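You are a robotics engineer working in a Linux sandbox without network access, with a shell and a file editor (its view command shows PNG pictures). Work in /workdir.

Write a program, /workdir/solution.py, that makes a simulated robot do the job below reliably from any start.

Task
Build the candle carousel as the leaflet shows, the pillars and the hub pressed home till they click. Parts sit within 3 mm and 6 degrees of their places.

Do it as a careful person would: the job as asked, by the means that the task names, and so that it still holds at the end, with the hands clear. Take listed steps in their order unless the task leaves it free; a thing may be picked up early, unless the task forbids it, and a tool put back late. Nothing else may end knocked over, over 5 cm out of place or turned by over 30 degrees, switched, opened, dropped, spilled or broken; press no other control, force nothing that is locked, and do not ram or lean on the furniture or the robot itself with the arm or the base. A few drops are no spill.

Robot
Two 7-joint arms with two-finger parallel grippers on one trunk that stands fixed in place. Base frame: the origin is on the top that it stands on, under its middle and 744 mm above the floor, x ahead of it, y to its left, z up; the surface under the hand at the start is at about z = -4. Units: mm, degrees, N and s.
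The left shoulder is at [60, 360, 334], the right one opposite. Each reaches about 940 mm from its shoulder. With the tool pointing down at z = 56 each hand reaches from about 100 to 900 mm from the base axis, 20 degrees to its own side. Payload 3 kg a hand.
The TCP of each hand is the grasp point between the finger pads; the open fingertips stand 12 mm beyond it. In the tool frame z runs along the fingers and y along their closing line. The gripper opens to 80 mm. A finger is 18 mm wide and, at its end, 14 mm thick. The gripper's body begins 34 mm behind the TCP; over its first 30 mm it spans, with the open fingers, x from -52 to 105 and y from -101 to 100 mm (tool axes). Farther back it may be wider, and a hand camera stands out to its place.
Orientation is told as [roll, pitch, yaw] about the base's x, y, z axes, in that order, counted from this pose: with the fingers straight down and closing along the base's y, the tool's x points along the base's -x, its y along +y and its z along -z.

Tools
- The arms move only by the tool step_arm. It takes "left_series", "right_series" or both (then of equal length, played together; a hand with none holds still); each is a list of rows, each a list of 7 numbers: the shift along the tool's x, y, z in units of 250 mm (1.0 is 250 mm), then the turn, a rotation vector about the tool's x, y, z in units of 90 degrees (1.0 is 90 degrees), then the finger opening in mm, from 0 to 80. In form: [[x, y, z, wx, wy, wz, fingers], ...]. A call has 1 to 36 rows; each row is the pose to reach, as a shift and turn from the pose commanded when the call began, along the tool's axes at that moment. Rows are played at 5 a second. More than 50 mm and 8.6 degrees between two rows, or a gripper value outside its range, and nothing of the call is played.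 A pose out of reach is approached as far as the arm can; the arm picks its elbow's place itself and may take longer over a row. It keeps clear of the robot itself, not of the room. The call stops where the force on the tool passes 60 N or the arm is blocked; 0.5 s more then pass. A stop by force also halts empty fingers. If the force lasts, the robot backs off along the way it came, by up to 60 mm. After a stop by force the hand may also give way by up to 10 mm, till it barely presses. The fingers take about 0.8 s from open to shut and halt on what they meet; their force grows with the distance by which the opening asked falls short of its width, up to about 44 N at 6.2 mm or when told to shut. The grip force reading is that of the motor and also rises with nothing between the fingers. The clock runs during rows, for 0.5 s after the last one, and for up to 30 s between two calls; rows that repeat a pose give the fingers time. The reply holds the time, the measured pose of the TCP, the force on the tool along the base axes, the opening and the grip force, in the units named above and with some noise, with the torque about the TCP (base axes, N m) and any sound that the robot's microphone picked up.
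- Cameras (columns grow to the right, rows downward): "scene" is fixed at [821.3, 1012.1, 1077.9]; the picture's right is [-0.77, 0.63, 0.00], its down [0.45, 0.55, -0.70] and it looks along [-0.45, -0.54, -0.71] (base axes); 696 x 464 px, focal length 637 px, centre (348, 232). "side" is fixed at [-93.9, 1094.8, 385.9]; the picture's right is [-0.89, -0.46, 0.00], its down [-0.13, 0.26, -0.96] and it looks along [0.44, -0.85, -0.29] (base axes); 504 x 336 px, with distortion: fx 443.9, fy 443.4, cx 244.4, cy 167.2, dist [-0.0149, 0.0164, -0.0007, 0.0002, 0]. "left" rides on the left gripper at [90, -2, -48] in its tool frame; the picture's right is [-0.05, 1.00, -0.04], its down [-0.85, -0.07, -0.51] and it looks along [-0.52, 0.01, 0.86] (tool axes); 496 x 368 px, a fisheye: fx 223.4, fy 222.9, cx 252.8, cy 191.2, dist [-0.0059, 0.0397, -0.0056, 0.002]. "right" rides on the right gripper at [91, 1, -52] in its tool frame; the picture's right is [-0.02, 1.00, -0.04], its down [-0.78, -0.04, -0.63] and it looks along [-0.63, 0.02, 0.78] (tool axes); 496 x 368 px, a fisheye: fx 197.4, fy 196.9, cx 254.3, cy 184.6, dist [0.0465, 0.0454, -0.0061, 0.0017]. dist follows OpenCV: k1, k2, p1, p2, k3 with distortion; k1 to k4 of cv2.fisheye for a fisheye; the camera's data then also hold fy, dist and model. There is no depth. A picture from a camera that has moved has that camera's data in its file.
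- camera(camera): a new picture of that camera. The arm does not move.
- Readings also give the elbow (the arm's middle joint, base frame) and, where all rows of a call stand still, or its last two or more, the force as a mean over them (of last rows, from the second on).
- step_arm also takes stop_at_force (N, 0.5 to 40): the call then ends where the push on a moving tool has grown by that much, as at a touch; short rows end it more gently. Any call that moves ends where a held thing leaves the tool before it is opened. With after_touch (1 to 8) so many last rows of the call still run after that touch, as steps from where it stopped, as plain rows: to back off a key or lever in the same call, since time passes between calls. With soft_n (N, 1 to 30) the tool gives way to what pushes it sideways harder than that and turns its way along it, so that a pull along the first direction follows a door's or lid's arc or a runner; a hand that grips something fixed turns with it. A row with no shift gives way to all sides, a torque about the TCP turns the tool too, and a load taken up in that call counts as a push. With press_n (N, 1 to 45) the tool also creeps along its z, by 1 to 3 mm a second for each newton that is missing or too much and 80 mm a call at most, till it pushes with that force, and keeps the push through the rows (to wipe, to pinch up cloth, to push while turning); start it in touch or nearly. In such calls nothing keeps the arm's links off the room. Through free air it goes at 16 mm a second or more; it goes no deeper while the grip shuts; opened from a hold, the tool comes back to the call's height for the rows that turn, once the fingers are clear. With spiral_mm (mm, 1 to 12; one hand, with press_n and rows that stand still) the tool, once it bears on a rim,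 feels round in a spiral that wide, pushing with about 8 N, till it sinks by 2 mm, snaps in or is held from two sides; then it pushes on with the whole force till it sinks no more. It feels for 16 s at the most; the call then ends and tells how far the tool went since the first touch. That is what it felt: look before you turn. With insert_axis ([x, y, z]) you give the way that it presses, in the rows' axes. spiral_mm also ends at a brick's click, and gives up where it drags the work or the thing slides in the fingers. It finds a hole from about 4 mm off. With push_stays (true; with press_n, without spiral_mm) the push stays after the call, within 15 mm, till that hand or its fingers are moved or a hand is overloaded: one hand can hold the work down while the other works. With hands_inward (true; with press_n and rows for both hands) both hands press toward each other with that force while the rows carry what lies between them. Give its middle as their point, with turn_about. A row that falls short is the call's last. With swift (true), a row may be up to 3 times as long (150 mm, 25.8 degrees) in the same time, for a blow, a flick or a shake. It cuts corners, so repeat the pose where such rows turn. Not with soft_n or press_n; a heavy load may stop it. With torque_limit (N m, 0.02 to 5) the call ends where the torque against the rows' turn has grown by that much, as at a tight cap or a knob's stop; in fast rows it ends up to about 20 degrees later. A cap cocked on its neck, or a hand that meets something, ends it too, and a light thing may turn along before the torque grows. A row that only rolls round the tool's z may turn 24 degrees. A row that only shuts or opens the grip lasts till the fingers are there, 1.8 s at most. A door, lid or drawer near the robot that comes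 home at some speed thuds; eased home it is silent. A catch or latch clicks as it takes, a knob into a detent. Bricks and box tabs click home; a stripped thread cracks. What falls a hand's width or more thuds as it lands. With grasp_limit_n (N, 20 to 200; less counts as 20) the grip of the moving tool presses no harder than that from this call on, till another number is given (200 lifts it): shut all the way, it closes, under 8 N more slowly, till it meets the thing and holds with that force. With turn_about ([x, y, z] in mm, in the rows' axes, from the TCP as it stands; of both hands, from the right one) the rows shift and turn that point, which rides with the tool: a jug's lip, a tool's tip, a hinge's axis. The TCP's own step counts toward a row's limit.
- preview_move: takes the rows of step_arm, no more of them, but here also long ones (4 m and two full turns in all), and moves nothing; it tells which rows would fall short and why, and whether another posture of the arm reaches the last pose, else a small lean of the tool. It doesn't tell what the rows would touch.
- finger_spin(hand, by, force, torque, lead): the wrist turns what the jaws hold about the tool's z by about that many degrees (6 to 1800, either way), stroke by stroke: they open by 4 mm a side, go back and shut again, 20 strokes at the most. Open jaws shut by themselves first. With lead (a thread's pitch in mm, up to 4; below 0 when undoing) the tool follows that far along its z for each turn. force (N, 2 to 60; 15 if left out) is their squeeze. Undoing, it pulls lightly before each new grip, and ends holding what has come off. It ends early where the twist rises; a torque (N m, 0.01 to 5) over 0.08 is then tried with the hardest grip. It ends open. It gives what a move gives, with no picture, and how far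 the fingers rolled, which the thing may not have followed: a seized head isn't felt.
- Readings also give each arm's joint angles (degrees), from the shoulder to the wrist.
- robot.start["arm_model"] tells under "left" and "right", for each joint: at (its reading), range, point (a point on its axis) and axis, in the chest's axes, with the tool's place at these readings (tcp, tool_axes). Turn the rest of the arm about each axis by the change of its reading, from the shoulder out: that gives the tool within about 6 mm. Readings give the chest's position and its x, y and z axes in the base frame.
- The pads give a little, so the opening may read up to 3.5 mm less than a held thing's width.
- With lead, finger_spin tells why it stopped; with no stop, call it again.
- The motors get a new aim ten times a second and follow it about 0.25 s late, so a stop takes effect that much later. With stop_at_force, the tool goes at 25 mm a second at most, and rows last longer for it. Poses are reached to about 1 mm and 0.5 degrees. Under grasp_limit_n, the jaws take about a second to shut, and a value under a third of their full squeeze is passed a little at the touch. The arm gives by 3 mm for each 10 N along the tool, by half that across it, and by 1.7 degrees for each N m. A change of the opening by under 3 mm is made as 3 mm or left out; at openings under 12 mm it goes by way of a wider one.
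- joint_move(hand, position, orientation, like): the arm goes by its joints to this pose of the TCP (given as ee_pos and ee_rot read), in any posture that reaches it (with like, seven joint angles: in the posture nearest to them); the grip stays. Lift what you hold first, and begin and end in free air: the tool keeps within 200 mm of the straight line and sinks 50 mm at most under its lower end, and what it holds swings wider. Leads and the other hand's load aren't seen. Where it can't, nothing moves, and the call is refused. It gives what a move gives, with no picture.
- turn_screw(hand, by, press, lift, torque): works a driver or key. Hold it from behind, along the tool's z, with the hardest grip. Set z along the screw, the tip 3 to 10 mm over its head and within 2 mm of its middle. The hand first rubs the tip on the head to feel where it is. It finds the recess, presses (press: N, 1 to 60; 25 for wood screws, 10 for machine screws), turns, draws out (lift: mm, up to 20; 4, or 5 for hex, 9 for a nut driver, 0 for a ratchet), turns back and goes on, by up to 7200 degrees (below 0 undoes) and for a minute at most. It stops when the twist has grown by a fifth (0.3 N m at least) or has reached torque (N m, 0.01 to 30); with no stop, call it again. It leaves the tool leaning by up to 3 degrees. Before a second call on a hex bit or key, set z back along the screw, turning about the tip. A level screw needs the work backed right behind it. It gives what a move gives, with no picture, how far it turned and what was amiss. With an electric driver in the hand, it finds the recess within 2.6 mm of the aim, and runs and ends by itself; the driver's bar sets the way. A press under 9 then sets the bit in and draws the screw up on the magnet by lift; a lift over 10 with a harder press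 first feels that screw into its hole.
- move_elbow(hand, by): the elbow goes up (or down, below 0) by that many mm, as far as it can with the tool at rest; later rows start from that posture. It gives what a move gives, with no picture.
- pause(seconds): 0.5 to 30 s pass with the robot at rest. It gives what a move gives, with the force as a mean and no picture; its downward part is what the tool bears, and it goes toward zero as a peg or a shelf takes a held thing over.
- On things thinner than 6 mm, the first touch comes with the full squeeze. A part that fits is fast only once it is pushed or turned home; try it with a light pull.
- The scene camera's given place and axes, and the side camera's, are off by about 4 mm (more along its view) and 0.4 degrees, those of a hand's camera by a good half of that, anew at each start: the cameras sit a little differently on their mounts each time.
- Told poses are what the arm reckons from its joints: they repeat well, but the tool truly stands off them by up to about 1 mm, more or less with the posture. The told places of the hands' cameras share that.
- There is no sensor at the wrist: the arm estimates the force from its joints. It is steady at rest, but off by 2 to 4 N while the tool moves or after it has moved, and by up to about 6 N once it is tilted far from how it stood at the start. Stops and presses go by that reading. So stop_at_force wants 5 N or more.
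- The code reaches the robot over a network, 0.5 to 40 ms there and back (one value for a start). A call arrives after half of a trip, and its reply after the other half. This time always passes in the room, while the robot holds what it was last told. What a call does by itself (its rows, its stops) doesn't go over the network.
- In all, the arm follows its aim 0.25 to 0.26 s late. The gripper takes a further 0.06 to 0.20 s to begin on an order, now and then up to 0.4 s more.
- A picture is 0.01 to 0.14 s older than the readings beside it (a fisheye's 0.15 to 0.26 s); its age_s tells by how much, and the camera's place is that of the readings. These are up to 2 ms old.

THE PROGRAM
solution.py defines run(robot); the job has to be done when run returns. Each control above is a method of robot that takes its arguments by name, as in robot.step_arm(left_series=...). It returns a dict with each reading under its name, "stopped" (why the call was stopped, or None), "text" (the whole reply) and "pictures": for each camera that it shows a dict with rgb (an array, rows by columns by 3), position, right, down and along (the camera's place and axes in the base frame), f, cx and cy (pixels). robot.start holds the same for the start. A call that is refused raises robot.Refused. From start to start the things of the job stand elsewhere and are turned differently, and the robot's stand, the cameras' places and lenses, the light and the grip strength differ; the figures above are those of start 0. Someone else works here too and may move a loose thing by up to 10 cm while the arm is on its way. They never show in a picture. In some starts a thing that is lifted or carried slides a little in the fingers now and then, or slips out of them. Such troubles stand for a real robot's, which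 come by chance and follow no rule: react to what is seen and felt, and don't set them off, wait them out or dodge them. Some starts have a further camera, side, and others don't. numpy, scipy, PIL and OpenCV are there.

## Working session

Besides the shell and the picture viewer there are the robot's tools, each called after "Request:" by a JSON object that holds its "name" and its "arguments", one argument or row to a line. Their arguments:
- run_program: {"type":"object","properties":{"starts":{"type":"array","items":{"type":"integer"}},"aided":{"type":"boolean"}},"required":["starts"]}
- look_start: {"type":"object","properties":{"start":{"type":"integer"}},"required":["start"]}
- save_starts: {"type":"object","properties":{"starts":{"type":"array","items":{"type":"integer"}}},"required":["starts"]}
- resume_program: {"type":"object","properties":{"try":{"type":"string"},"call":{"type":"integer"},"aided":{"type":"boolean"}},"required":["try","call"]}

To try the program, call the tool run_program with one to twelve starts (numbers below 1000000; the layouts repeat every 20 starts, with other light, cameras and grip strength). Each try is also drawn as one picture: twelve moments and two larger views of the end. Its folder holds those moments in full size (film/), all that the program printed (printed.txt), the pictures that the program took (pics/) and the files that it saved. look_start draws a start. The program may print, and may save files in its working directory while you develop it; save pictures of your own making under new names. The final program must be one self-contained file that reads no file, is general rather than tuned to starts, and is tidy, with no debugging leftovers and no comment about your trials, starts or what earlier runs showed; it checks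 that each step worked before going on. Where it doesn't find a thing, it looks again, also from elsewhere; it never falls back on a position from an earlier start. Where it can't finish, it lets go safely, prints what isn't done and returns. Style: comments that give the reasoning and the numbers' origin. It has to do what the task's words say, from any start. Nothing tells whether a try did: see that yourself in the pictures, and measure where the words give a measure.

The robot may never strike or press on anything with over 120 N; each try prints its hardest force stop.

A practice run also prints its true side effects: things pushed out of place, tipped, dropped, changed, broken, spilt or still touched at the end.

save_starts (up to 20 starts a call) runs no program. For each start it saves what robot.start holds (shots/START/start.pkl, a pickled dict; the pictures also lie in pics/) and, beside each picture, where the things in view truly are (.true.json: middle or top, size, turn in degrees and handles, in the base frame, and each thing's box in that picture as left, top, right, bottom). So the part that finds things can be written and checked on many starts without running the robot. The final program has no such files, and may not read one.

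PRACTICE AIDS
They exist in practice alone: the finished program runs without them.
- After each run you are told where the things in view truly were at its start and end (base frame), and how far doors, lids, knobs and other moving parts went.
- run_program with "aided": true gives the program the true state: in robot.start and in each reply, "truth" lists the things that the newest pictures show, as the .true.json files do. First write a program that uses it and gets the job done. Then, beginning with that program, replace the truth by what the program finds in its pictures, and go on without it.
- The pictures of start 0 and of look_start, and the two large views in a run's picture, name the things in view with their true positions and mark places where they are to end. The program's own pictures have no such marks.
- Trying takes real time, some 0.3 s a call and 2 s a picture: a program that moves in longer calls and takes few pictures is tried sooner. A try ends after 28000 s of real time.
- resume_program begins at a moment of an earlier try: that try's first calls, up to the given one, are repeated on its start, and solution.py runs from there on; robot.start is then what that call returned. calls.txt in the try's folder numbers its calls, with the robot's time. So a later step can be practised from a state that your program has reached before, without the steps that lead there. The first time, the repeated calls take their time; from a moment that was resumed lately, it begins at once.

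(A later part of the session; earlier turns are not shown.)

View /workdir/v/a.png

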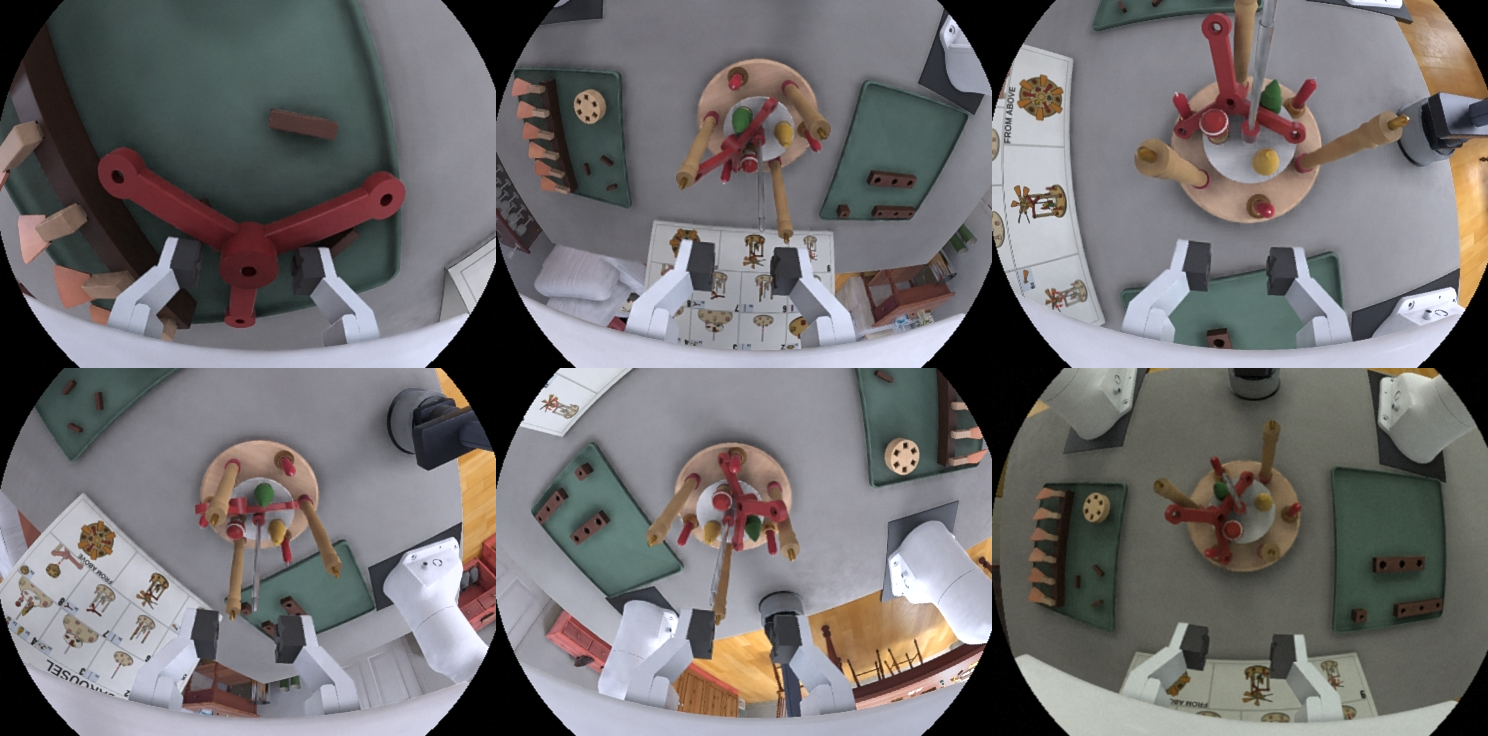

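```bash
cd /workdir && cat dev/sum.sh; ls dev | tr '\n' ' ' | cut -c1-1500; echo; for d in runs/0[5-7]*_start*; do if [ -f $d/printed.txt ] && ! grep -q '^RESUME=(' $d/solution.py 2>/dev/null; then l=$(grep -a "left the fingers" $d/printed.txt | sed -E 's/.*the ([a-z]+) left the fingers.*/\1/' | tr '\n' ' '); r=$(grep -a -c "carousel is built" $d/printed.txt); [ -n "$l" -o "$r" = 0 ] && echo "$(basename $d) ok=$r $l"; fi; done
```

```text
#!/bin/bash
# sum.sh NNN : problems of all runs of a batch
for d in $(ls -d /workdir/runs/$1_start* | sort -V); do echo "== $(basename $d)"; grep '!!\|RETURNED\|STOPPED\|Error\|Failed:\|heard' $d/printed.txt | grep -v "'heard: snap'" | sed 's/  */ /g' | cut -c1-${3:-140} | uniq -f2 | head -${2:-8}; done
build.py bundle.py calls.py cam.py col.pkl col.py col2.py e1.py e2.py e3.py e4.py ed.py gaps.py hooks.py kinsim.py lab.py pics.py pp.sh pr.sh replay.py sheet.py show.py snapl.py stat.py sum.sh sv.py swung.py t1.py t10.py t100.py t101.py t102.py t103.py t104.py t105.py t106.py t107.py t108.py t109.py t11.py t110.py t111.py t112.py t113.py t114.py t115.py t116.py t12.py t13.py t14.py t15.py t16.py t17.py t18.py t19.py t2.py t20.py t21.py t22.py t23.py t24.py t25.py t26.py t27.py t28.py t29.py t3.py t30.py t31.py t32.py t33.py t34.py t35.py t36.py t37.py t38.py t39.py t4.py t40.py t41.py t42.py t43.py t5.py t50.py t51.py t6.py t60.py t61.py t62.py t7.py t70.py t71.py t72.py t73.py t74.py t75.py t76.py t77.py t78.py t79.py t8.py t80.py t9.py t90.py t91.py top.py track.py views.py x_arm.py x_drop.py x_drop2.py x_leg.py x_lib.py x_meet.py x_ondisc.py x_stage.py x_tilt.py x_tree.py x_tree2.py x_tree3.py 

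051_start75 ok=1 disc 
051_start82 ok=0 
054_start86 ok=1 pillar 
056_start4071 ok=0 
059_start218407 ok=1 disc disc crown 
059_start4071 ok=1 hub 
060_start318617 ok=1 disc 
061_start630849 ok=1 disc disc 
062_start164102 ok=0 tree tree 
062_start407996 ok=1 candle 
063_start164102 ok=1 tree 
068_start608402 ok=0 disc 
072_start253499 ok=1 candle 
073_start797753 ok=1 candle 
073_start808774 ok=1 pillar 
074_start443068 ok=1 pillar vane 
074_start554089 ok=1 crown 
074_start776131 ok=0 tree crown 
```

```bash
cd /workdir && python3 dev/build.py && cat dev/x_drop2.py
```

```text
2656 lines

# forced slips, for practice
_st={'left':None,'plan':None}
@wrapm(Builder,'pick')
def _(old,s,stand,grip):
    r=old(s,stand,grip); k=stand.subject.kind
    if _st['plan'] is None:
        _st['rng']=g=np.random.default_rng(int(abs(s.world.the('base').pose[0,3])*1e4)); _st['plan']={k_:int(g.integers(COUNTS[k_])) for k_ in [str(g.choice(c)) for c in KINDS]}; D('!! PLAN',_st['plan'])
    _st['left']=None
    if k in _st['plan']:
        _st['plan'][k]-=1
        if _st['plan'][k]==-1: _st.update(left=_st['rng'].uniform(-0.3,0.7),arm=stand.arm)
    return r
@wrapm(Arm,'swing')
def _(old,s,joints):
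    if _st['left'] is not None and s is _st['arm'] and s.held:
        u=_st['left']; _st['left']=None
        if u>0.05: old(s,s.joints+u*(joints-s.joints))
        D('!! FORCED DROP',s.held.kind,s.pose[:3,3].round()); row=lambda w:[[0,0,0,0,0,0,w]]
        REC.step_arm(**{s.name+'_series':row(s.width+7)*3}); REC.step_arm(**{s.name+'_series':row(0)*2}); s.call('pause',seconds=1)
    return old(s,joints)
@wrapm(Builder,'build')
def _(old,s):
    while True:
        try: return old(s)
        except Failed as e:
            step=next(st for st in STEPS if s.open_seats(st)); D('!! GAVE UP',step[0][0],e)
            if step[0][0] not in ('toadstool','candle'): raise
            if s.arm.held: s.let_go()
            STEPS.remove(step); s.world.things=[t for t in s.world.things if not (t.lost and t.kind in [p[0] for p in step])]
```

Request:
{"name": "run_program", "arguments": {
  "starts": [776131,887152,998173,109194,210215,321236,432257,543278,654299,765300,876321,987342]
}}

```text
start 776131: the program ran to its end; ended at 1174 s after 961 calls; force stops 0; side effects: none; picture: runs/075_start776131/film.png
truly, at the start (base frame, mm): carousel base middle [292.0, 6.0, 19.0], turned -56.0 degrees; spindle middle [450.0, 229.0, 103.0], turned -84.0 degrees; carousel disc middle [238.0, 236.0, 18.0], turned 77.0 degrees; fir tree middle [194.0, 299.0, 31.0], turned 100.0 degrees; toadstool middle [243.0, 348.0, 25.0], turned 46.0 degrees; wooden bell middle [210.0, 407.0, 26.0], turned 171.0 degrees; three-armed crown middle [462.0, -297.0, 22.0], turned 91.0 degrees; vane middle [266.0, -424.0, 25.0], turned -92.0 degrees; vane middle [313.0, -426.0, 25.0], turned -92.0 degrees; vane middle [360.0, -428.0, 25.0], turned -92.0 degrees; vane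 middle [406.0, -430.0, 25.0], turned -92.0 degrees; vane middle [453.0, -432.0, 25.0], turned -92.0 degrees; vane middle [500.0, -434.0, 25.0], turned -92.0 degrees; small red candle middle [345.0, 350.0, 37.0], turned 69.0 degrees; small red candle middle [350.0, 305.0, 37.0], turned -65.0 degrees; small red candle middle [354.0, 261.0, 37.0], turned -138.0 degrees
truly, at the end (base frame, mm): carousel base middle [291.0, 6.0, 19.0], turned -56.0 degrees; spindle middle [292.0, 6.0, 119.0], turned -126.0 degrees; carousel disc middle [291.0, 7.0, 62.0], turned -55.0 degrees; fir tree middle [264.0, -12.0, 81.0], turned -50.0 degrees; toadstool middle [321.0, -8.0, 74.0], turned 14.0 degrees; wooden bell middle [289.0, 39.0, 75.0], turned -178.0 degrees; three-armed crown middle [293.0, -11.0, 185.0], turned -86.0 degrees; vane middle [265.0, -47.0, 242.0], turned -118.0 degrees; vane middle [233.0, 4.0, 242.0], turned -178.0 degrees; vane middle [321.0, 60.0, 241.0], turned 62.0 degrees; vane middle [353.0, 9.0, 241.0], turned 2.0 degrees; vane middle [325.0, -44.0, 241.0], turned -58.0 degrees; vane middle [261.0, 58.0, 242.0], turned 122.0 degrees; small red candle middle [286.0, 81.0, 53.0], turned -54.0 degrees; small red candle middle [229.0, -35.0, 52.0], turned -141.0 degrees; small red candle middle [358.0, -27.0, 52.0], turned -114.0 degrees

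start 887152: the program ran to its end; ended at 1171 s after 1006 calls; force stops 0; side effects: none; picture: runs/075_start887152/film.png
truly, at the start (base frame, mm): carousel base middle [347.0, -145.0, 14.0], turned -105.0 degrees; spindle middle [461.0, 109.0, 97.0], turned -92.0 degrees; carousel disc middle [275.0, 127.0, 13.0], turned 75.0 degrees; fir tree middle [223.0, 246.0, 26.0], turned -178.0 degrees; toadstool middle [229.0, 302.0, 19.0], turned 136.0 degrees; wooden bell middle [298.0, 257.0, 20.0], turned -122.0 degrees; three-armed crown middle [380.0, -325.0, 9.0], turned -168.0 degrees; vane middle [281.0, -578.0, 20.0], turned -76.0 degrees; vane middle [326.0, -567.0, 20.0], turned -76.0 degrees; vane middle [372.0, -556.0, 20.0], turned -76.0 degrees; vane middle [417.0, -544.0, 20.0], turned -76.0 degrees; vane middle [462.0, -533.0, 20.0], turned -76.0 degrees; vane middle [507.0, -522.0, 20.0], turned -76.0 degrees; small red candle middle [375.0, 248.0, 31.0], turned -92.0 degrees; small red candle middle [374.0, 204.0, 31.0], turned -179.0 degrees; small red candle middle [372.0, 159.0, 31.0], turned -164.0 degrees
truly, at the end (base frame, mm): carousel base middle [346.0, -143.0, 14.0], turned -106.0 degrees; spindle middle [346.0, -143.0, 113.0], turned -127.0 degrees; carousel disc middle [346.0, -143.0, 56.0], turned -111.0 degrees; fir tree middle [316.0, -131.0, 75.0], turned -21.0 degrees; toadstool middle [351.0, -175.0, 69.0], turned 43.0 degrees; wooden bell middle [371.0, -122.0, 69.0], turned 37.0 degrees; three-armed crown middle [334.0, -155.0, 179.0], turned -136.0 degrees; vane middle [331.0, -200.0, 235.0], turned -106.0 degrees; vane middle [289.0, -157.0, 235.0], turned -166.0 degrees; vane middle [363.0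, -84.0, 234.0], turned 74.0 degrees; vane middle [405.0, -127.0, 234.0], turned 14.0 degrees; vane middle [389.0, -185.0, 235.0], turned -46.0 degrees; vane middle [305.0, -99.0, 235.0], turned 134.0 degrees; small red candle middle [365.0, -215.0, 47.0], turned 0.0 degrees; small red candle middle [274.0, -124.0, 47.0], turned 129.0 degrees; small red candle middle [400.0, -91.0, 47.0], turned -13.0 degrees

start 998173: the program ran to its end; ended at 1160 s after 987 calls; force stops 0; side effects: none; picture: runs/075_start998173/film.png
truly, at the start (base frame, mm): carousel base middle [367.0, -132.0, 19.0], turned -113.0 degrees; spindle middle [423.0, 56.0, 104.0], turned -78.0 degrees; carousel disc middle [235.0, 46.0, 18.0], turned 117.0 degrees; fir tree middle [173.0, 127.0, 31.0], turned 102.0 degrees; toadstool middle [209.0, 152.0, 24.0], turned 52.0 degrees; wooden bell middle [175.0, 182.0, 25.0], turned 57.0 degrees; three-armed crown middle [446.0, -398.0, 23.0], turned -78.0 degrees; vane middle [293.0, -557.0, 25.0], turned -78.0 degrees; vane middle [340.0, -548.0, 25.0], turned -78.0 degrees; vane middle [387.0, -538.0, 25.0], turned -78.0 degrees; vane middle [434.0, -528.0, 25.0], turned -78.0 degrees; vane middle [480.0, -519.0, 25.0], turned -78.0 degrees; vane middle [527.0, -509.0, 25.0], turned -78.0 degrees; small red candle middle [307.0, 174.0, 36.0], turned -61.0 degrees; small red candle middle [293.0, 135.0, 36.0], turned -26.0 degrees; small red candle middle [300.0, 96.0, 36.0], turned 157.0 degrees
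truly, at the end (base frame, mm): carousel base middle [367.0, -132.0, 19.0], turned -113.0 degrees; spindle middle [367.0, -132.0, 120.0], turned -102.0 degrees; carousel disc middle [367.0, -132.0, 62.0], turned 125.0 degrees; fir tree middle [395.0, -113.0, 81.0], turned -66.0 degrees; toadstool middle [337.0, -118.0, 75.0], turned -75.0 degrees; wooden bell middle [370.0, -166.0, 76.0], turned -5.0 degrees; three-armed crown middle [384.0, -139.0, 188.0], turned -23.0 degrees; vane middle [343.0, -188.0, 246.0], turned -114.0 degrees; vane middle [307.0, -138.0, 246.0], turned -174.0 degrees; vane middle [332.0, -81.0, 246.0], turned 126.0 degrees; vane middle [394.0, -75.0, 245.0], turned 66.0 degrees; vane middle [405.0, -182.0, 246.0], turned -54.0 degrees; vane middle [430.0, -125.0, 245.0], turned 6.0 degrees; small red candle middle [376.0, -208.0, 52.0], turned 96.0 degrees; small red candle middle [428.0, -87.0, 52.0], turned 58.0 degrees; small red candle middle [296.0, -102.0, 52.0], turned 28.0 degrees

start 109194: the program ran to its end; ended at 1188 s after 967 calls; force stops 0; side effects: none; picture: runs/075_start109194/film.png
truly, at the start (base frame, mm): carousel base middle [349.0, -38.0, 13.0], turned -86.0 degrees; spindle middle [510.0, 226.0, 96.0], turned -77.0 degrees; carousel disc middle [294.0, 220.0, 12.0], turned -123.0 degrees; fir tree middle [285.0, 343.0, 25.0], turned 160.0 degrees; toadstool middle [242.0, 274.0, 19.0], turned -125.0 degrees; wooden bell middle [226.0, 366.0, 19.0], turned -66.0 degrees; three-armed crown middle [426.0, -322.0, 15.0], turned -19.0 degrees; vane middle [246.0, -479.0, 19.0], turned -88.0 degrees; vane middle [293.0, -478.0, 19.0], turned -88.0 degrees; vane middle [339.0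, -477.0, 19.0], turned -88.0 degrees; vane middle [386.0, -475.0, 19.0], turned -88.0 degrees; vane middle [433.0, -474.0, 19.0], turned -88.0 degrees; vane middle [479.0, -473.0, 19.0], turned -88.0 degrees; small red candle middle [390.0, 337.0, 30.0], turned 175.0 degrees; small red candle middle [400.0, 294.0, 30.0], turned 170.0 degrees; small red candle middle [410.0, 250.0, 30.0], turned 176.0 degrees
truly, at the end (base frame, mm): carousel base middle [349.0, -38.0, 13.0], turned -86.0 degrees; spindle middle [349.0, -38.0, 112.0], turned -116.0 degrees; carousel disc middle [349.0, -38.0, 56.0], turned 31.0 degrees; fir tree middle [366.0, -66.0, 74.0], turned 143.0 degrees; toadstool middle [364.0, -9.0, 68.0], turned -57.0 degrees; wooden bell middle [316.0, -39.0, 69.0], turned 158.0 degrees; three-armed crown middle [366.0, -37.0, 179.0], turned 4.0 degrees; vane middle [299.0, -70.0, 235.0], turned -147.0 degrees; vane middle [353.0, -98.0, 235.0], turned -87.0 degrees; vane middle [296.0, -10.0, 235.0], turned 153.0 degrees; vane middle [401.0, -5.0, 234.0], turned 33.0 degrees; vane middle [347.0, 23.0, 234.0], turned 93.0 degrees; vane middle [404.0, -65.0, 234.0], turned -27.0 degrees; small red candle middle [391.0, -99.0, 46.0], turned -143.0 degrees; small red candle middle [382.0, 29.0, 46.0], turned -7.0 degrees; small red candle middle [275.0, -43.0, 46.0], turned 94.0 degrees

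start 210215: the program ran to its end; ended at 1189 s after 975 calls; force stops 0; side effects: none; picture: runs/075_start210215/film.png
truly, at the start (base frame, mm): carousel base middle [385.0, -126.0, 15.0], turned -84.0 degrees; spindle middle [461.0, 130.0, 104.0], turned -81.0 degrees; carousel disc middle [269.0, 118.0, 14.0], turned 146.0 degrees; fir tree middle [243.0, 257.0, 28.0], turned -55.0 degrees; toadstool middle [180.0, 206.0, 21.0], turned -123.0 degrees; wooden bell middle [199.0, 282.0, 22.0], turned 157.0 degrees; three-armed crown middle [438.0, -361.0, 19.0], turned 49.0 degrees; vane middle [269.0, -537.0, 22.0], turned -86.0 degrees; vane middle [319.0, -533.0, 22.0], turned -86.0 degrees; vane middle [368.0, -530.0, 22.0], turned -86.0 degrees; vane middle [417.0, -526.0, 22.0], turned -86.0 degrees; vane middle [467.0, -523.0, 22.0], turned -86.0 degrees; vane middle [516.0, -519.0, 22.0], turned -86.0 degrees; small red candle middle [345.0, 258.0, 34.0], turned -114.0 degrees; small red candle middle [353.0, 211.0, 34.0], turned -98.0 degrees; small red candle middle [368.0, 136.0, 34.0], turned -129.0 degrees
truly, at the end (base frame, mm): carousel base middle [385.0, -125.0, 15.0], turned -85.0 degrees; spindle middle [385.0, -125.0, 121.0], turned -102.0 degrees; carousel disc middle [385.0, -125.0, 61.0], turned 34.0 degrees; fir tree middle [404.0, -154.0, 81.0], turned -141.0 degrees; toadstool middle [400.0, -94.0, 73.0], turned -89.0 degrees; wooden bell middle [351.0, -127.0, 75.0], turned 43.0 degrees; three-armed crown middle [375.0, -110.0, 191.0], turned 125.0 degrees; vane middle [389.0, -187.0, 251.0], turned -86.0 degrees; vane middle [328.0, -95.0, 250.0], turned 154.0 degrees; vane middle [443.0, -152.0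, 251.0], turned -26.0 degrees; vane middle [381.0, -60.0, 250.0], turned 94.0 degrees; vane middle [332.0, -159.0, 251.0], turned -146.0 degrees; vane middle [439.0, -88.0, 250.0], turned 34.0 degrees; small red candle middle [430.0, -189.0, 51.0], turned -59.0 degrees; small red candle middle [306.0, -132.0, 51.0], turned -142.0 degrees; small red candle middle [418.0, -53.0, 51.0], turned -26.0 degrees

start 321236: the program ran to its end; ended at 1270 s after 1061 calls; force stops 0; side effects: none; picture: runs/075_start321236/film.png
truly, at the start (base frame, mm): carousel base middle [335.0, 9.0, 15.0], turned -46.0 degrees; spindle middle [461.0, 193.0, 98.0], turned -90.0 degrees; carousel disc middle [282.0, 206.0, 14.0], turned -155.0 degrees; fir tree middle [233.0, 290.0, 27.0], turned 131.0 degrees; toadstool middle [249.0, 386.0, 20.0], turned 55.0 degrees; wooden bell middle [272.0, 321.0, 21.0], turned 64.0 degrees; three-armed crown middle [412.0, -260.0, 19.0], turned 56.0 degrees; vane middle [269.0, -436.0, 21.0], turned -85.0 degrees; vane middle [316.0, -433.0, 21.0], turned -85.0 degrees; vane middle [362.0, -429.0, 21.0], turned -85.0 degrees; vane middle [409.0, -425.0, 21.0], turned -85.0 degrees; vane middle [455.0, -421.0, 21.0], turned -85.0 degrees; vane middle [501.0, -417.0, 21.0], turned -85.0 degrees; small red candle middle [370.0, 330.0, 32.0], turned -30.0 degrees; small red candle middle [349.0, 290.0, 32.0], turned -95.0 degrees; small red candle middle [347.0, 230.0, 32.0], turned 18.0 degrees
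truly, at the end (base frame, mm): carousel base middle [334.0, 9.0, 15.0], turned -46.0 degrees; spindle middle [334.0, 10.0, 114.0], turned -121.0 degrees; carousel disc middle [334.0, 10.0, 57.0], turned -36.0 degrees; fir tree middle [315.0, -17.0, 76.0], turned 65.0 degrees; toadstool middle [367.0, 6.0, 70.0], turned 86.0 degrees; wooden bell middle [321.0, 39.0, 70.0], turned 135.0 degrees; three-armed crown middle [346.0, 21.0, 180.0], turned 44.0 degrees; vane middle [320.0, -49.0, 236.0], turned -104.0 degrees; vane middle [378.0, -32.0, 236.0], turned -44.0 degrees; vane middle [291.0, 51.0, 236.0], turned 136.0 degrees; vane middle [348.0, 69.0, 236.0], turned 76.0 degrees; vane middle [276.0, -7.0, 236.0], turned -164.0 degrees; vane middle [392.0, 27.0, 236.0], turned 16.0 degrees; small red candle middle [316.0, 81.0, 48.0], turned 59.0 degrees; small red candle middle [281.0, -43.0, 48.0], turned 116.0 degrees; small red candle middle [406.0, -12.0, 48.0], turned -12.0 degrees

start 432257: the program ran to its end; ended at 853 s after 644 calls; force stops 0; side effects: none; picture: runs/075_start432257/film.png
truly, at the start (base frame, mm): carousel base middle [368.0, 20.0, 16.0], turned -91.0 degrees; spindle middle [475.0, 228.0, 100.0], turned -83.0 degrees; carousel disc middle [277.0, 235.0, 15.0], turned -30.0 degrees; fir tree middle [220.0, 295.0, 28.0], turned 29.0 degrees; toadstool middle [269.0, 364.0, 22.0], turned 59.0 degrees; wooden bell middle [209.0, 395.0, 23.0], turned 80.0 degrees; three-armed crown middle [444.0, -240.0, 19.0], turned -70.0 degrees; vane middle [272.0, -460.0, 22.0], turned -81.0 degrees; vane middle [318.0, -453.0, 22.0], turned -81.0 degrees; vane middle [365.0, -446.0, 22.0], turned -81.0 degrees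; vane middle [411.0, -439.0, 22.0], turned -81.0 degrees; vane middle [458.0, -432.0, 22.0], turned -81.0 degrees; vane middle [504.0, -425.0, 22.0], turned -81.0 degrees; small red candle middle [366.0, 353.0, 33.0], turned 19.0 degrees; small red candle middle [372.0, 308.0, 33.0], turned 132.0 degrees; small red candle middle [377.0, 263.0, 33.0], turned -94.0 degrees
truly, at the end (base frame, mm): carousel base middle [368.0, 21.0, 16.0], turned -91.0 degrees; spindle middle [367.0, 21.0, 116.0], turned -118.0 degrees; carousel disc middle [367.0, 21.0, 59.0], turned -92.0 degrees; fir tree middle [334.0, 23.0, 78.0], turned -65.0 degrees; toadstool middle [383.0, -8.0, 72.0], turned 32.0 degrees; wooden bell middle [385.0, 50.0, 72.0], turned 125.0 degrees; three-armed crown middle [444.0, -240.0, 19.0], turned -70.0 degrees; vane middle [272.0, -460.0, 22.0], turned -81.0 degrees; vane middle [318.0, -453.0, 22.0], turned -81.0 degrees; vane middle [365.0, -446.0, 22.0], turned -81.0 degrees; vane middle [411.0, -439.0, 22.0], turned -81.0 degrees; vane middle [458.0, -432.0, 22.0], turned -81.0 degrees; vane middle [504.0, -425.0, 22.0], turned -81.0 degrees; small red candle middle [407.0, 85.0, 49.0], turned -140.0 degrees; small red candle middle [292.0, 22.0, 49.0], turned 69.0 degrees; small red candle middle [404.0, -45.0, 49.0], turned -60.0 degrees

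start 543278: the program ran to its end; ended at 680 s after 468 calls; force stops 0; side effects: none; picture: runs/075_start543278/film.png
truly, at the start (base frame, mm): carousel base middle [367.0, -129.0, 15.0], turned -102.0 degrees; spindle middle [431.0, 104.0, 103.0], turned -89.0 degrees; carousel disc middle [220.0, 137.0, 14.0], turned -45.0 degrees; fir tree middle [243.0, 257.0, 28.0], turned -89.0 degrees; toadstool middle [195.0, 221.0, 21.0], turned 113.0 degrees; wooden bell middle [176.0, 298.0, 22.0], turned 34.0 degrees; three-armed crown middle [419.0, -408.0, 19.0], turned 83.0 degrees; vane middle [214.0, -549.0, 21.0], turned -90.0 degrees; vane middle [263.0, -549.0, 21.0], turned -90.0 degrees; vane middle [312.0, -549.0, 21.0], turned -90.0 degrees; vane middle [361.0, -548.0, 21.0], turned -90.0 degrees; vane middle [410.0, -548.0, 21.0], turned -90.0 degrees; vane middle [460.0, -547.0, 21.0], turned -90.0 degrees; small red candle middle [331.0, 245.0, 33.0], turned 163.0 degrees; small red candle middle [332.0, 198.0, 33.0], turned -61.0 degrees; small red candle middle [334.0, 151.0, 33.0], turned -145.0 degrees
truly, at the end (base frame, mm): carousel base middle [367.0, -129.0, 15.0], turned -102.0 degrees; spindle middle [365.0, -127.0, 120.0], turned -102.0 degrees; carousel disc middle [366.0, -128.0, 60.0], turned 140.0 degrees; fir tree middle [388.0, -102.0, 79.0], turned 27.0 degrees; toadstool middle [332.0, -122.0, 72.0], turned -115.0 degrees; wooden bell middle [176.0, 298.0, 22.0], turned 34.0 degrees; three-armed crown middle [419.0, -408.0, 19.0], turned 83.0 degrees; vane middle [214.0, -549.0, 21.0], turned -90.0 degrees; vane middle [263.0, -549.0, 21.0], turned -90.0 degrees; vane middle [312.0, -549.0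, 21.0], turned -90.0 degrees; vane middle [361.0, -548.0, 21.0], turned -90.0 degrees; vane middle [410.0, -548.0, 21.0], turned -90.0 degrees; vane middle [460.0, -547.0, 21.0], turned -90.0 degrees; small red candle middle [331.0, 245.0, 33.0], turned 163.0 degrees; small red candle middle [332.0, 198.0, 33.0], turned -61.0 degrees; small red candle middle [334.0, 151.0, 33.0], turned -145.0 degrees

start 654299: the program ran to its end; ended at 1164 s after 971 calls; force stops 0; side effects: none; picture: runs/075_start654299/film.png
truly, at the start (base frame, mm): carousel base middle [334.0, 27.0, 18.0], turned -101.0 degrees; spindle middle [513.0, 239.0, 106.0], turned -97.0 degrees; carousel disc middle [293.0, 279.0, 18.0], turned -22.0 degrees; fir tree middle [377.0, 405.0, 31.0], turned 164.0 degrees; toadstool middle [277.0, 374.0, 24.0], turned 114.0 degrees; wooden bell middle [283.0, 484.0, 25.0], turned -125.0 degrees; three-armed crown middle [375.0, -169.0, 15.0], turned -88.0 degrees; vane middle [213.0, -405.0, 25.0], turned -90.0 degrees; vane middle [262.0, -405.0, 25.0], turned -90.0 degrees; vane middle [311.0, -405.0, 25.0], turned -90.0 degrees; vane middle [360.0, -405.0, 25.0], turned -90.0 degrees; vane middle [409.0, -405.0, 25.0], turned -90.0 degrees; vane middle [457.0, -405.0, 25.0], turned -90.0 degrees; small red candle middle [438.0, 386.0, 37.0], turned -97.0 degrees; small red candle middle [431.0, 339.0, 37.0], turned -153.0 degrees; small red candle middle [425.0, 293.0, 37.0], turned -17.0 degrees
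truly, at the end (base frame, mm): carousel base middle [334.0, 28.0, 18.0], turned -102.0 degrees; spindle middle [333.0, 28.0, 122.0], turned -134.0 degrees; carousel disc middle [333.0, 28.0, 63.0], turned 139.0 degrees; fir tree middle [355.0, 54.0, 83.0], turned 88.0 degrees; toadstool middle [300.0, 34.0, 76.0], turned -49.0 degrees; wooden bell middle [344.0, -5.0, 77.0], turned 103.0 degrees; three-armed crown middle [321.0, 15.0, 192.0], turned -132.0 degrees; vane middle [273.0, 8.0, 250.0], turned -161.0 degrees; vane middle [380.0, -12.0, 251.0], turned -41.0 degrees; vane middle [285.0, 70.0, 250.0], turned 139.0 degrees; vane middle [392.0, 50.0, 251.0], turned 19.0 degrees; vane middle [321.0, -33.0, 251.0], turned -101.0 degrees; vane middle [344.0, 91.0, 250.0], turned 79.0 degrees; small red candle middle [257.0, 44.0, 53.0], turned -38.0 degrees; small red candle middle [386.0, 86.0, 53.0], turned -21.0 degrees; small red candle middle [358.0, -47.0, 53.0], turned -29.0 degrees

start 765300: the program ran to its end; ended at 1196 s after 936 calls; force stops 0; side effects: none; picture: runs/075_start765300/film.png
truly, at the start (base frame, mm): carousel base middle [362.0, 183.0, 17.0], turned -105.0 degrees; spindle middle [481.0, 424.0, 100.0], turned -81.0 degrees; carousel disc middle [292.0, 418.0, 16.0], turned -76.0 degrees; fir tree middle [227.0, 486.0, 29.0], turned -48.0 degrees; toadstool middle [205.0, 582.0, 23.0], turned 109.0 degrees; wooden bell middle [306.0, 544.0, 24.0], turned 148.0 degrees; three-armed crown middle [416.0, -66.0, 19.0], turned 76.0 degrees; vane middle [229.0, -225.0, 23.0], turned -95.0 degrees; vane middle [275.0, -229.0, 23.0], turned -95.0 degrees; vane middle [321.0, -234.0, 23.0], turned -95.0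 degrees; vane middle [367.0, -238.0, 23.0], turned -95.0 degrees; vane middle [413.0, -242.0, 23.0], turned -95.0 degrees; vane middle [459.0, -247.0, 23.0], turned -95.0 degrees; small red candle middle [352.0, 531.0, 34.0], turned -41.0 degrees; small red candle middle [351.0, 491.0, 34.0], turned -1.0 degrees; small red candle middle [362.0, 449.0, 34.0], turned 20.0 degrees
truly, at the end (base frame, mm): carousel base middle [363.0, 183.0, 17.0], turned -104.0 degrees; spindle middle [363.0, 183.0, 116.0], turned -117.0 degrees; carousel disc middle [363.0, 183.0, 60.0], turned 138.0 degrees; fir tree middle [385.0, 207.0, 78.0], turned 30.0 degrees; toadstool middle [332.0, 190.0, 72.0], turned -46.0 degrees; wooden bell middle [373.0, 152.0, 73.0], turned -80.0 degrees; three-armed crown middle [351.0, 171.0, 181.0], turned -134.0 degrees; vane middle [320.0, 223.0, 237.0], turned 137.0 degrees; vane middle [408.0, 143.0, 237.0], turned -43.0 degrees; vane middle [351.0, 125.0, 237.0], turned -103.0 degrees; vane middle [377.0, 241.0, 237.0], turned 77.0 degrees; vane middle [421.0, 201.0, 237.0], turned 17.0 degrees; vane middle [307.0, 165.0, 237.0], turned -163.0 degrees; small red candle middle [415.0, 236.0, 50.0], turned -101.0 degrees; small red candle middle [291.0, 202.0, 50.0], turned -38.0 degrees; small red candle middle [383.0, 112.0, 50.0], turned 43.0 degrees

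start 876321: the program ran to its end; ended at 1259 s after 1023 calls; force stops 0; side effects: none; picture: runs/075_start876321/film.png
truly, at the start (base frame, mm): carousel base middle [347.0, -68.0, 19.0], turned -66.0 degrees; spindle middle [455.0, 191.0, 104.0], turned -97.0 degrees; carousel disc middle [263.0, 238.0, 18.0], turned 39.0 degrees; fir tree middle [237.0, 403.0, 31.0], turned 124.0 degrees; toadstool middle [214.0, 341.0, 24.0], turned 172.0 degrees; wooden bell middle [280.0, 373.0, 25.0], turned -32.0 degrees; three-armed crown middle [385.0, -327.0, 23.0], turned -99.0 degrees; vane middle [188.0, -423.0, 25.0], turned -99.0 degrees; vane middle [235.0, -430.0, 25.0], turned -99.0 degrees; vane middle [282.0, -437.0, 25.0], turned -99.0 degrees; vane middle [329.0, -444.0, 25.0], turned -99.0 degrees; vane middle [376.0, -451.0, 25.0], turned -99.0 degrees; vane middle [423.0, -458.0, 25.0], turned -99.0 degrees; small red candle middle [379.0, 340.0, 36.0], turned -65.0 degrees; small red candle middle [348.0, 306.0, 36.0], turned -52.0 degrees; small red candle middle [356.0, 226.0, 36.0], turned 5.0 degrees
truly, at the end (base frame, mm): carousel base middle [348.0, -68.0, 19.0], turned -66.0 degrees; spindle middle [349.0, -68.0, 120.0], turned -132.0 degrees; carousel disc middle [348.0, -68.0, 62.0], turned 173.0 degrees; fir tree middle [353.0, -35.0, 81.0], turned 170.0 degrees; toadstool middle [318.0, -81.0, 75.0], turned 38.0 degrees; wooden bell middle [375.0, -88.0, 76.0], turned -13.0 degrees; three-armed crown middle [365.0, -61.0, 188.0], turned 24.0 degrees; vane middle [312.0, -116.0, 245.0], turned -128.0 degrees; vane middle [387.0, -19.0, 244.0], turned 52.0 degrees; vane middle [373.0, -124.0, 245.0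], turned -68.0 degrees; vane middle [289.0, -59.0, 245.0], turned 172.0 degrees; vane middle [410.0, -76.0, 244.0], turned -8.0 degrees; vane middle [326.0, -11.0, 245.0], turned 112.0 degrees; small red candle middle [409.0, -113.0, 52.0], turned 54.0 degrees; small red candle middle [357.0, 8.0, 52.0], turned 127.0 degrees; small red candle middle [279.0, -99.0, 53.0], turned -116.0 degrees

start 987342: the program ran to its end; ended at 1221 s after 1009 calls; force stops 0; side effects: none; picture: runs/075_start987342/film.png
truly, at the start (base frame, mm): carousel base middle [368.0, 30.0, 20.0], turned -81.0 degrees; spindle middle [478.0, 236.0, 106.0], turned -87.0 degrees; carousel disc middle [292.0, 244.0, 19.0], turned -8.0 degrees; fir tree middle [250.0, 397.0, 33.0], turned -27.0 degrees; toadstool middle [241.0, 318.0, 26.0], turned 119.0 degrees; wooden bell middle [299.0, 367.0, 27.0], turned 170.0 degrees; three-armed crown middle [471.0, -229.0, 25.0], turned -90.0 degrees; vane middle [290.0, -355.0, 27.0], turned -90.0 degrees; vane middle [338.0, -355.0, 27.0], turned -90.0 degrees; vane middle [386.0, -354.0, 27.0], turned -90.0 degrees; vane middle [433.0, -354.0, 27.0], turned -90.0 degrees; vane middle [481.0, -354.0, 27.0], turned -90.0 degrees; vane middle [529.0, -353.0, 27.0], turned -90.0 degrees; small red candle middle [384.0, 371.0, 38.0], turned -171.0 degrees; small red candle middle [361.0, 337.0, 38.0], turned 164.0 degrees; small red candle middle [388.0, 279.0, 38.0], turned 102.0 degrees
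truly, at the end (base frame, mm): carousel base middle [367.0, 30.0, 20.0], turned -81.0 degrees; spindle middle [367.0, 30.0, 122.0], turned -118.0 degrees; carousel disc middle [367.0, 30.0, 64.0], turned 154.0 degrees; fir tree middle [381.0, 60.0, 83.0], turned -11.0 degrees; toadstool middle [333.0, 27.0, 77.0], turned -71.0 degrees; wooden bell middle [386.0, 2.0, 77.0], turned 66.0 degrees; three-armed crown middle [384.0, 32.0, 190.0], turned 9.0 degrees; vane middle [416.0, 68.0, 247.0], turned 39.0 degrees; vane middle [310.0, 53.0, 247.0], turned 159.0 degrees; vane middle [319.0, -9.0, 247.0], turned -141.0 degrees; vane middle [376.0, -31.0, 247.0], turned -81.0 degrees; vane middle [425.0, 8.0, 247.0], turned -21.0 degrees; vane middle [358.0, 91.0, 247.0], turned 99.0 degrees; small red candle middle [292.0, 17.0, 54.0], turned -90.0 degrees; small red candle middle [416.0, -29.0, 54.0], turned 172.0 degrees; small red candle middle [394.0, 101.0, 54.0], turned 172.0 degrees
```

```bash
cd /workdir && dev/sum.sh 075 12 150
```

```text
== 075_start109194
[195 273s] !! The bell is not where it was.
[203 281s] !! Setback with the bell or toadstool or tree: something was moved
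[265 386s] !! side bell agr 0.91 n 50 tcp [-9.1 0.3 4.6] rot [-0.3 5.2 -0.3] foot [-6.1 0.6 6.2] w 16.9 
[967 1188s] !! The carousel is built.
[967 1188s] RETURNED
== 075_start210215
[196 275s] !! Setback with the bell or toadstool or tree: the fingers stopped short on their way down
[210 308s] !! The bell is not where it was.
[213 314s] !! Setback with the bell or toadstool or tree: joint_move was refused: it found no way there; nothing moved
[715 884s] !! side vane agr 0.83 n 179 tcp [-2.1 -0.1 2. ] rot [ 0.8 -0.4 0.1] foot [-2.3 -0.5 2.2] w 10.5 
[975 1189s] !! The carousel is built.
[975 1189s] RETURNED
== 075_start321236
[346 456s] !! The pillar is not where it was.
[357 474s] !! Setback with the candle: something was moved
[361 483s] !! The pillar is not where it was.
[372 503s] !! Setback with the candle: something was moved
[485 624s] !! side pillar agr 0.96 n 285 tcp [-3.5 0.3 1.4] rot [-0.4 10.7 -0. ] foot [22. 1.3 -0.9] w 16.1 
[485 624s] !! Setback with the pillar: a close look calls for another plan
[515 652s] !! The pillar is not where it was.
[522 660s] !! Setback with the pillar: something was moved
[691 848s] !! side crown agr 0.97 n 479 tcp [-0.3 0.4 0.3] rot [0.5 0.3 0.2] foot [-0.2 0.2 0.4] w 24.6 
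[926 1107s] !! side vane agr 0.88 n 197 tcp [-1.9 -0.3 4. ] rot [-0. 3.1 1.1] foot [-0.2 0. 3.1] w 9.9 
[1061 1270s] !! The carousel is built.
[1061 1270s] RETURNED
== 075_start432257
[122 170s] !! Setback with the disc: it was put down, as this grip leads nowhere
[253 333s] !! side bell agr 0.87 n 82 tcp [-2. 0.1 1.3] rot [-0.1 -0.2 -0.1] foot [-2.1 0.2 1.2] w 17.1 
[293 388s] !! side tree agr 0.79 n 68 tcp [-2.9 0.3 1.8] rot [0.1 1.8 0.1] foot [-1.7 0.1 2.6] w 15.6 
[506 618s] !! Setback with the pillar: the pillar slid in the fingers
[514 631s] !! side pillar agr 0.90 n 131 tcp [-1.7 -0.6 25.3] rot [-0.2 0.1 -0. ] foot [-1.5 -0.1 25.3] w 14.4 
[553 671s] !! Setback with the pillar: the pillar left the fingers
[559 678s] !! Setback with the pillar: no hand can take it
[644 852s] !! Not done: no hand can take it; not mounted: pillar, crown, hub, vane, vane, vane, vane, vane, vane
[644 852s] RETURNED
== 075_start543278
[262 379s] !! Setback with the bell: the fingers stopped short on their way down
[468 680s] !! Not done: the fingers stopped short on their way down; not mounted: bell, candle, candle, candle, pillar, pillar, pillar, crown, hub, va
[468 680s] RETURNED
== 075_start654299
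[249 354s] !! side toadstool agr 0.90 n 136 tcp [ 0.1 -1.5 1.8] rot [-7. -1.6 -3.4] foot [-0.7 4. 1. ] w 25.5 
[971 1164s] !! The carousel is built.
[971 1164s] RETURNED
== 075_start765300
[936 1196s] !! The carousel is built.
[936 1196s] RETURNED
== 075_start776131
[243 359s] !! side tree agr 0.77 n 89 tcp [0.4 0.9 0.8] rot [-0.4 0. -0.3] foot [0.4 1.4 0.9] w 16.2 
[252 371s] !! side tree agr 0.79 n 95 tcp [-0.2 -0.6 0.8] rot [-1.7 1.1 -1.6] foot [0.5 1.2 1.3] w 16.2 
[579 726s] !! side crown agr 0.95 n 453 tcp [-0.4 -0.4 0.4] rot [-0.6 -0.1 -0.3] foot [-0.4 -0.2 0.4] w 23.4 
[867 1052s] !! side vane agr 0.82 n 149 tcp [ 0.7 -0.3 2.8] rot [ 0.2 3.1 -0.1] foot [ 2.4 -0.4 1.9] w 9.8 
[885 1074s] !! side vane agr 0.77 n 139 tcp [ 0.6 -0.1 3.4] rot [0. 1.3 0.3] foot [1.4 0. 2.9] w 9.8 
[961 1174s] !! The carousel is built.
[961 1174s] RETURNED
== 075_start876321
[258 373s] !! Setback with the bell or toadstool or tree: the tree slid in the fingers
[264 380s] !! side tree agr 0.90 n 99 tcp [-3.9 -0.2 3.8] rot [0.1 1.1 0.1] foot [-3.2 -0.3 4.3] w 14.6 
[266 386s] !! Setback with the bell or toadstool or tree: the tree slid in the fingers
[274 396s] !! side tree agr 0.92 n 85 tcp [-1.4 -0. 2.5] rot [-0.2 0.5 -0.1] foot [-1.1 0.2 2.7] w 13.3 
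[1023 1258s] !! The carousel is built.
[1023 1258s] RETURNED
== 075_start887152
[365 472s] !! side candle agr 0.79 n 60 tcp [-0.2 -0. -0.1] rot [-0. 0.1 -0. ] foot [-0.1 -0. -0.1] w 12.9 
[366 474s] !! Setback with the candle: it stopped 11.5 mm above its place
[1006 1171s] !! The carousel is built.
[1006 1171s] RETURNED
== 075_start987342
[205 284s] !! The pillar is not where it was.
[213 295s] !! Setback with the disc: something was moved
[218 304s] !! The pillar is not where it was.
[226 315s] !! Setback with the disc: something was moved
[1009 1221s] !! The carousel is built.
[1009 1221s] RETURNED
== 075_start998173
[150 201s] !! Setback with the disc: the right arm stopped: out of reach
[206 284s] !! The pillar is not where it was.
[213 292s] !! Setback with the bell or toadstool or tree: something was moved
[987 1160s] !! The carousel is built.
[987 1160s] RETURNED
```

```bash
cd /workdir && dev/pp.sh 075_start543278 245 330 170 | head -70; grep -a "Setback" runs/075_start543278/printed.txt | cut -c1-120
```

```text
[246 350s] feel miss [-0.6 -0.5 0.2] dF [1.2 0.7 2.2]
[250 353s] sight disc agr 0.75 n 496 d [ 0.2 0. -0.2] rot [ 0.5 -1.8 2. ] in seat [ 0. 0.2 -0.4] lean 2.3 yaw 122.0 
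[250 353s] check toadstool agr 0.78 n 75 in seat [ 0.7 0.1 -0.1] lean 0.8 yaw -36.0 
[250 353s] sight spindle agr 0.86 n 32 d [0.4 0.4 0.3] rot [ 0.7 -2.4 -18. ] in seat [ 0.3 -0.1 0. ] lean 2.0 yaw -17.9 
[253 366s] PICK bell left [175. 298. 37.] yaw -66 tilt 50 cost 14.2 q [ 45. 5. 5. 162. -14. 63. -4.] cpu 84
[259 374s] sight bell agr 0.94 n 47 d [ 0.6 -1.4 0.1] rot [ 0. 0. -0.] 
[261 378s] feel miss [ 2.2 -3.6 4.1] dF [ 0.2 -1.1 0.9]
[262 379s] !! Setback with the bell: the fingers stopped short on their way down
[268 384s] search bell {} [('[175.5 297.6 -2.8] lean 0.1 yaw 0.0', 0.95)] 0.2s
[268 384s] PICK bell left [175. 297. 35.] yaw 18 tilt 50 cost 0.4 q [ 9. 4. -7. 164. 17. 61. 6.] cpu 90
[272 393s] sight bell agr 0.94 n 47 d [1.1 0.3 0.4] rot [-0.2 -0. -0. ] 
[274 396s] feel miss [7.1 2.1 5.9] dF [ 0.4 0.9 -0.6]
[275 398s] !! Setback with the bell: the fingers stopped short on their way down
[282 405s] search bell {} [('[175.4 297.7 -2.6] lean 0.1 yaw 0.0', 0.95)] 0.2s
[282 405s] PICK bell left [176. 298. 34.] yaw -24 tilt 45 cost 0.0 q [ 26. 2. -1. 164. 2. 58. -1.] cpu 96
[286 414s] sight bell agr 0.94 n 48 d [ 1.4 -0.6 0.4] rot [-0. 0. 0.] 
[288 417s] feel miss [ 4.2 -1.5 5. ] dF [ 0.2 0.4 -1.4]
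[289 418s] !! Setback with the bell: the fingers stopped short on their way down
[295 423s] search bell {} [('[175.8 297.6 -1.9] lean 0.1 yaw 0.0', 0.95)] 0.2s
[295 423s] PICK bell left [177. 298. 35.] yaw -24 tilt 46 cost 10.0 q [ 26. 3. -1. 163. 2. 60. -1.] cpu 103
[299 433s] sight bell agr 0.94 n 48 d [ 1. -0.6 0.4] rot [-0. 0. 0.] 
[301 436s] feel miss [ 2.3 -1.1 2. ] dF [0.5 1.9 0.9]
[302 438s] !! Setback with the bell: the fingers stopped short on their way down
[308 442s] search bell {} [('[175.7 297.7 -2.5] lean 0.0 yaw 0.0', 0.95)] 0.2s
[308 442s] PICK bell left [177. 298. 35.] yaw -54 tilt 45 cost 10.1 q [ 37. 1. 4. 165. -9. 58. -7.] cpu 110
[312 453s] sight bell agr 0.94 n 48 d [ 0.5 -0.8 0.1] rot [-0. -0. 0.] 
[314 456s] feel miss [ 2.6 -2.6 4.1] dF [ 1.2 1.6 -1.8]
[315 457s] !! Setback with the bell: the fingers stopped short on their way down
[321 462s] search bell {} [('[175.6 297.6 -2.6] lean 0.1 yaw 0.0', 0.95)] 0.2s
[321 462s] PICK bell left [177. 297. 36.] yaw 6 tilt 46 cost 10.5 q [ 15. 1. -5. 166. 13. 58. 5.] cpu 116
[325 471s] sight bell agr 0.94 n 48 d [1.1 0.1 0. ] rot [-0. 0. 0.] 
[327 474s] feel miss [ 2.5 -0.4 2.9] dF [-0.3 0.5 0.2]
[328 475s] !! Setback with the bell: the fingers stopped short on their way down
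 
[262 379s] !! Setback with the bell: the fingers stopped short on their way down
[275 398s] !! Setback with the bell: the fingers stopped short on their way down
[289 418s] !! Setback with the bell: the fingers stopped short on their way down
[302 438s] !! Setback with the bell: the fingers stopped short on their way down
[315 457s] !! Setback with the bell: the fingers stopped short on their way down
[328 475s] !! Setback with the bell: the fingers stopped short on their way down
[342 496s] !! Setback with the bell: the fingers stopped short on their way down
[355 515s] !! Setback with the bell: the fingers stopped short on their way down
[369 535s] !! Setback with the bell: the fingers stopped short on their way down
[383 556s] !! Setback with the bell: the fingers stopped short on their way down
[396 576s] !! Setback with the bell: the fingers stopped short on their way down
[410 596s] !! Setback with the bell: the fingers stopped short on their way down
[424 616s] !! Setback with the bell: the fingers stopped short on their way down
[437 636s] !! Setback with the bell: the fingers stopped short on their way down
[451 655s] !! Setback with the bell: the fingers stopped short on their way down
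[465 676s] !! Setback with the bell: the fingers stopped short on their way down
```

```bash
cd /workdir && dev/pp.sh 075_start432257 495 575 190 | head -60
```

```text
[496 608s] sight pillar agr 0.93 n 79 d [-0.8 -0. -0.4] rot [-0. 0. 0.] 
[498 611s] feel miss [ 0.3 0.3 -0.7] dF [-0.7 -1.9 1. ]
[500 612s] sight pillar agr 0.95 n 224 d [0.2 0.2 0. ] rot [ 0. -0.1 0. ] 
[506 618s] !! Setback with the pillar: the pillar slid in the fingers
[514 631s] !! side pillar agr 0.90 n 131 tcp [-1.7 -0.6 25.3] rot [-0.2 0.1 -0. ] foot [-1.5 -0.1 25.3] w 14.4 
[514 631s] PLACE pillar left [332. 83. 183.] yaw -49 tilt 0 cost 0.1 q [ 46. -18. -0. 156. -0. 42. -4.] cpu 89
[519 638s] held pillar agr 0.86 n 118 tcp [ 0.1 -0.1 -0. ] rot [ 0. -0.1 0. ] foot [-0.2 -0.1 -0. ] w 14.4 
[524 642s] held pillar agr 0.86 n 118 tcp [0. 0. 0.] rot [-0. -0. -0.] foot [-0.1 0.1 0. ] w 14.4 
[528 646s] feel miss [0.8 0. 1.5] dF [0.2 0. 2.8]
[530 648s] >> step_arm None ['heard: snap']
[531 648s] press [(0.0, 4), (-0.5, 11), (-1.3, 16), (-1.3, 6)] [ 0. -1.2 -1.3] [0.8 1.3 6.4]
[535 652s] check pillar agr 0.83 n 84 in seat [-0.2 0. 0.1] lean 0.2 yaw 168.0 
[535 652s] PICK pillar left [433. 377. 139.] yaw -0 tilt -0 cost 0.0 q [ -3. -18. 0. 159. 0. 38. -3.] cpu 90
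[539 656s] sight pillar agr 0.94 n 77 d [-1.2 0.8 -0.4] rot [ 0.2 -0. 0. ] 
[541 660s] feel miss [ 0.3 -0.4 0.3] dF [-0.5 -0.6 -1.9]
[543 660s] sight pillar agr 0.91 n 225 d [-0. -0.1 0.2] rot [-0. -0.1 -0. ] 
[551 668s] rack pillar False
[551 668s] width 16.0 exp 15.1
[551 668s] PLACE pillar left [332. -39. 157.] yaw -73 tilt -0 cost 0.1 q [ 56. 1. 0. 140. -0. 39. -17.] cpu 90
[552 669s] >> joint_move stopped (left hand): the held thing left the tool; the commanded pose is now the measured one []
[553 671s] !! Setback with the pillar: the pillar left the fingers
[559 678s] search pillar {} [] 1.1s
[559 678s] search pillar {'fallen': True} [('[508.7 340.5 4.6] lean 91.1 yaw 7.6', 0.98)] 0.5s
[559 678s] !! Setback with the pillar: no hand can take it
[565 690s] search pillar {} [] 1.0s
[565 690s] !! Setback with the pillar: no hand can take it
[571 702s] search pillar {} [] 0.9s
[571 702s] !! Setback with the pillar: no hand can take it
 
```

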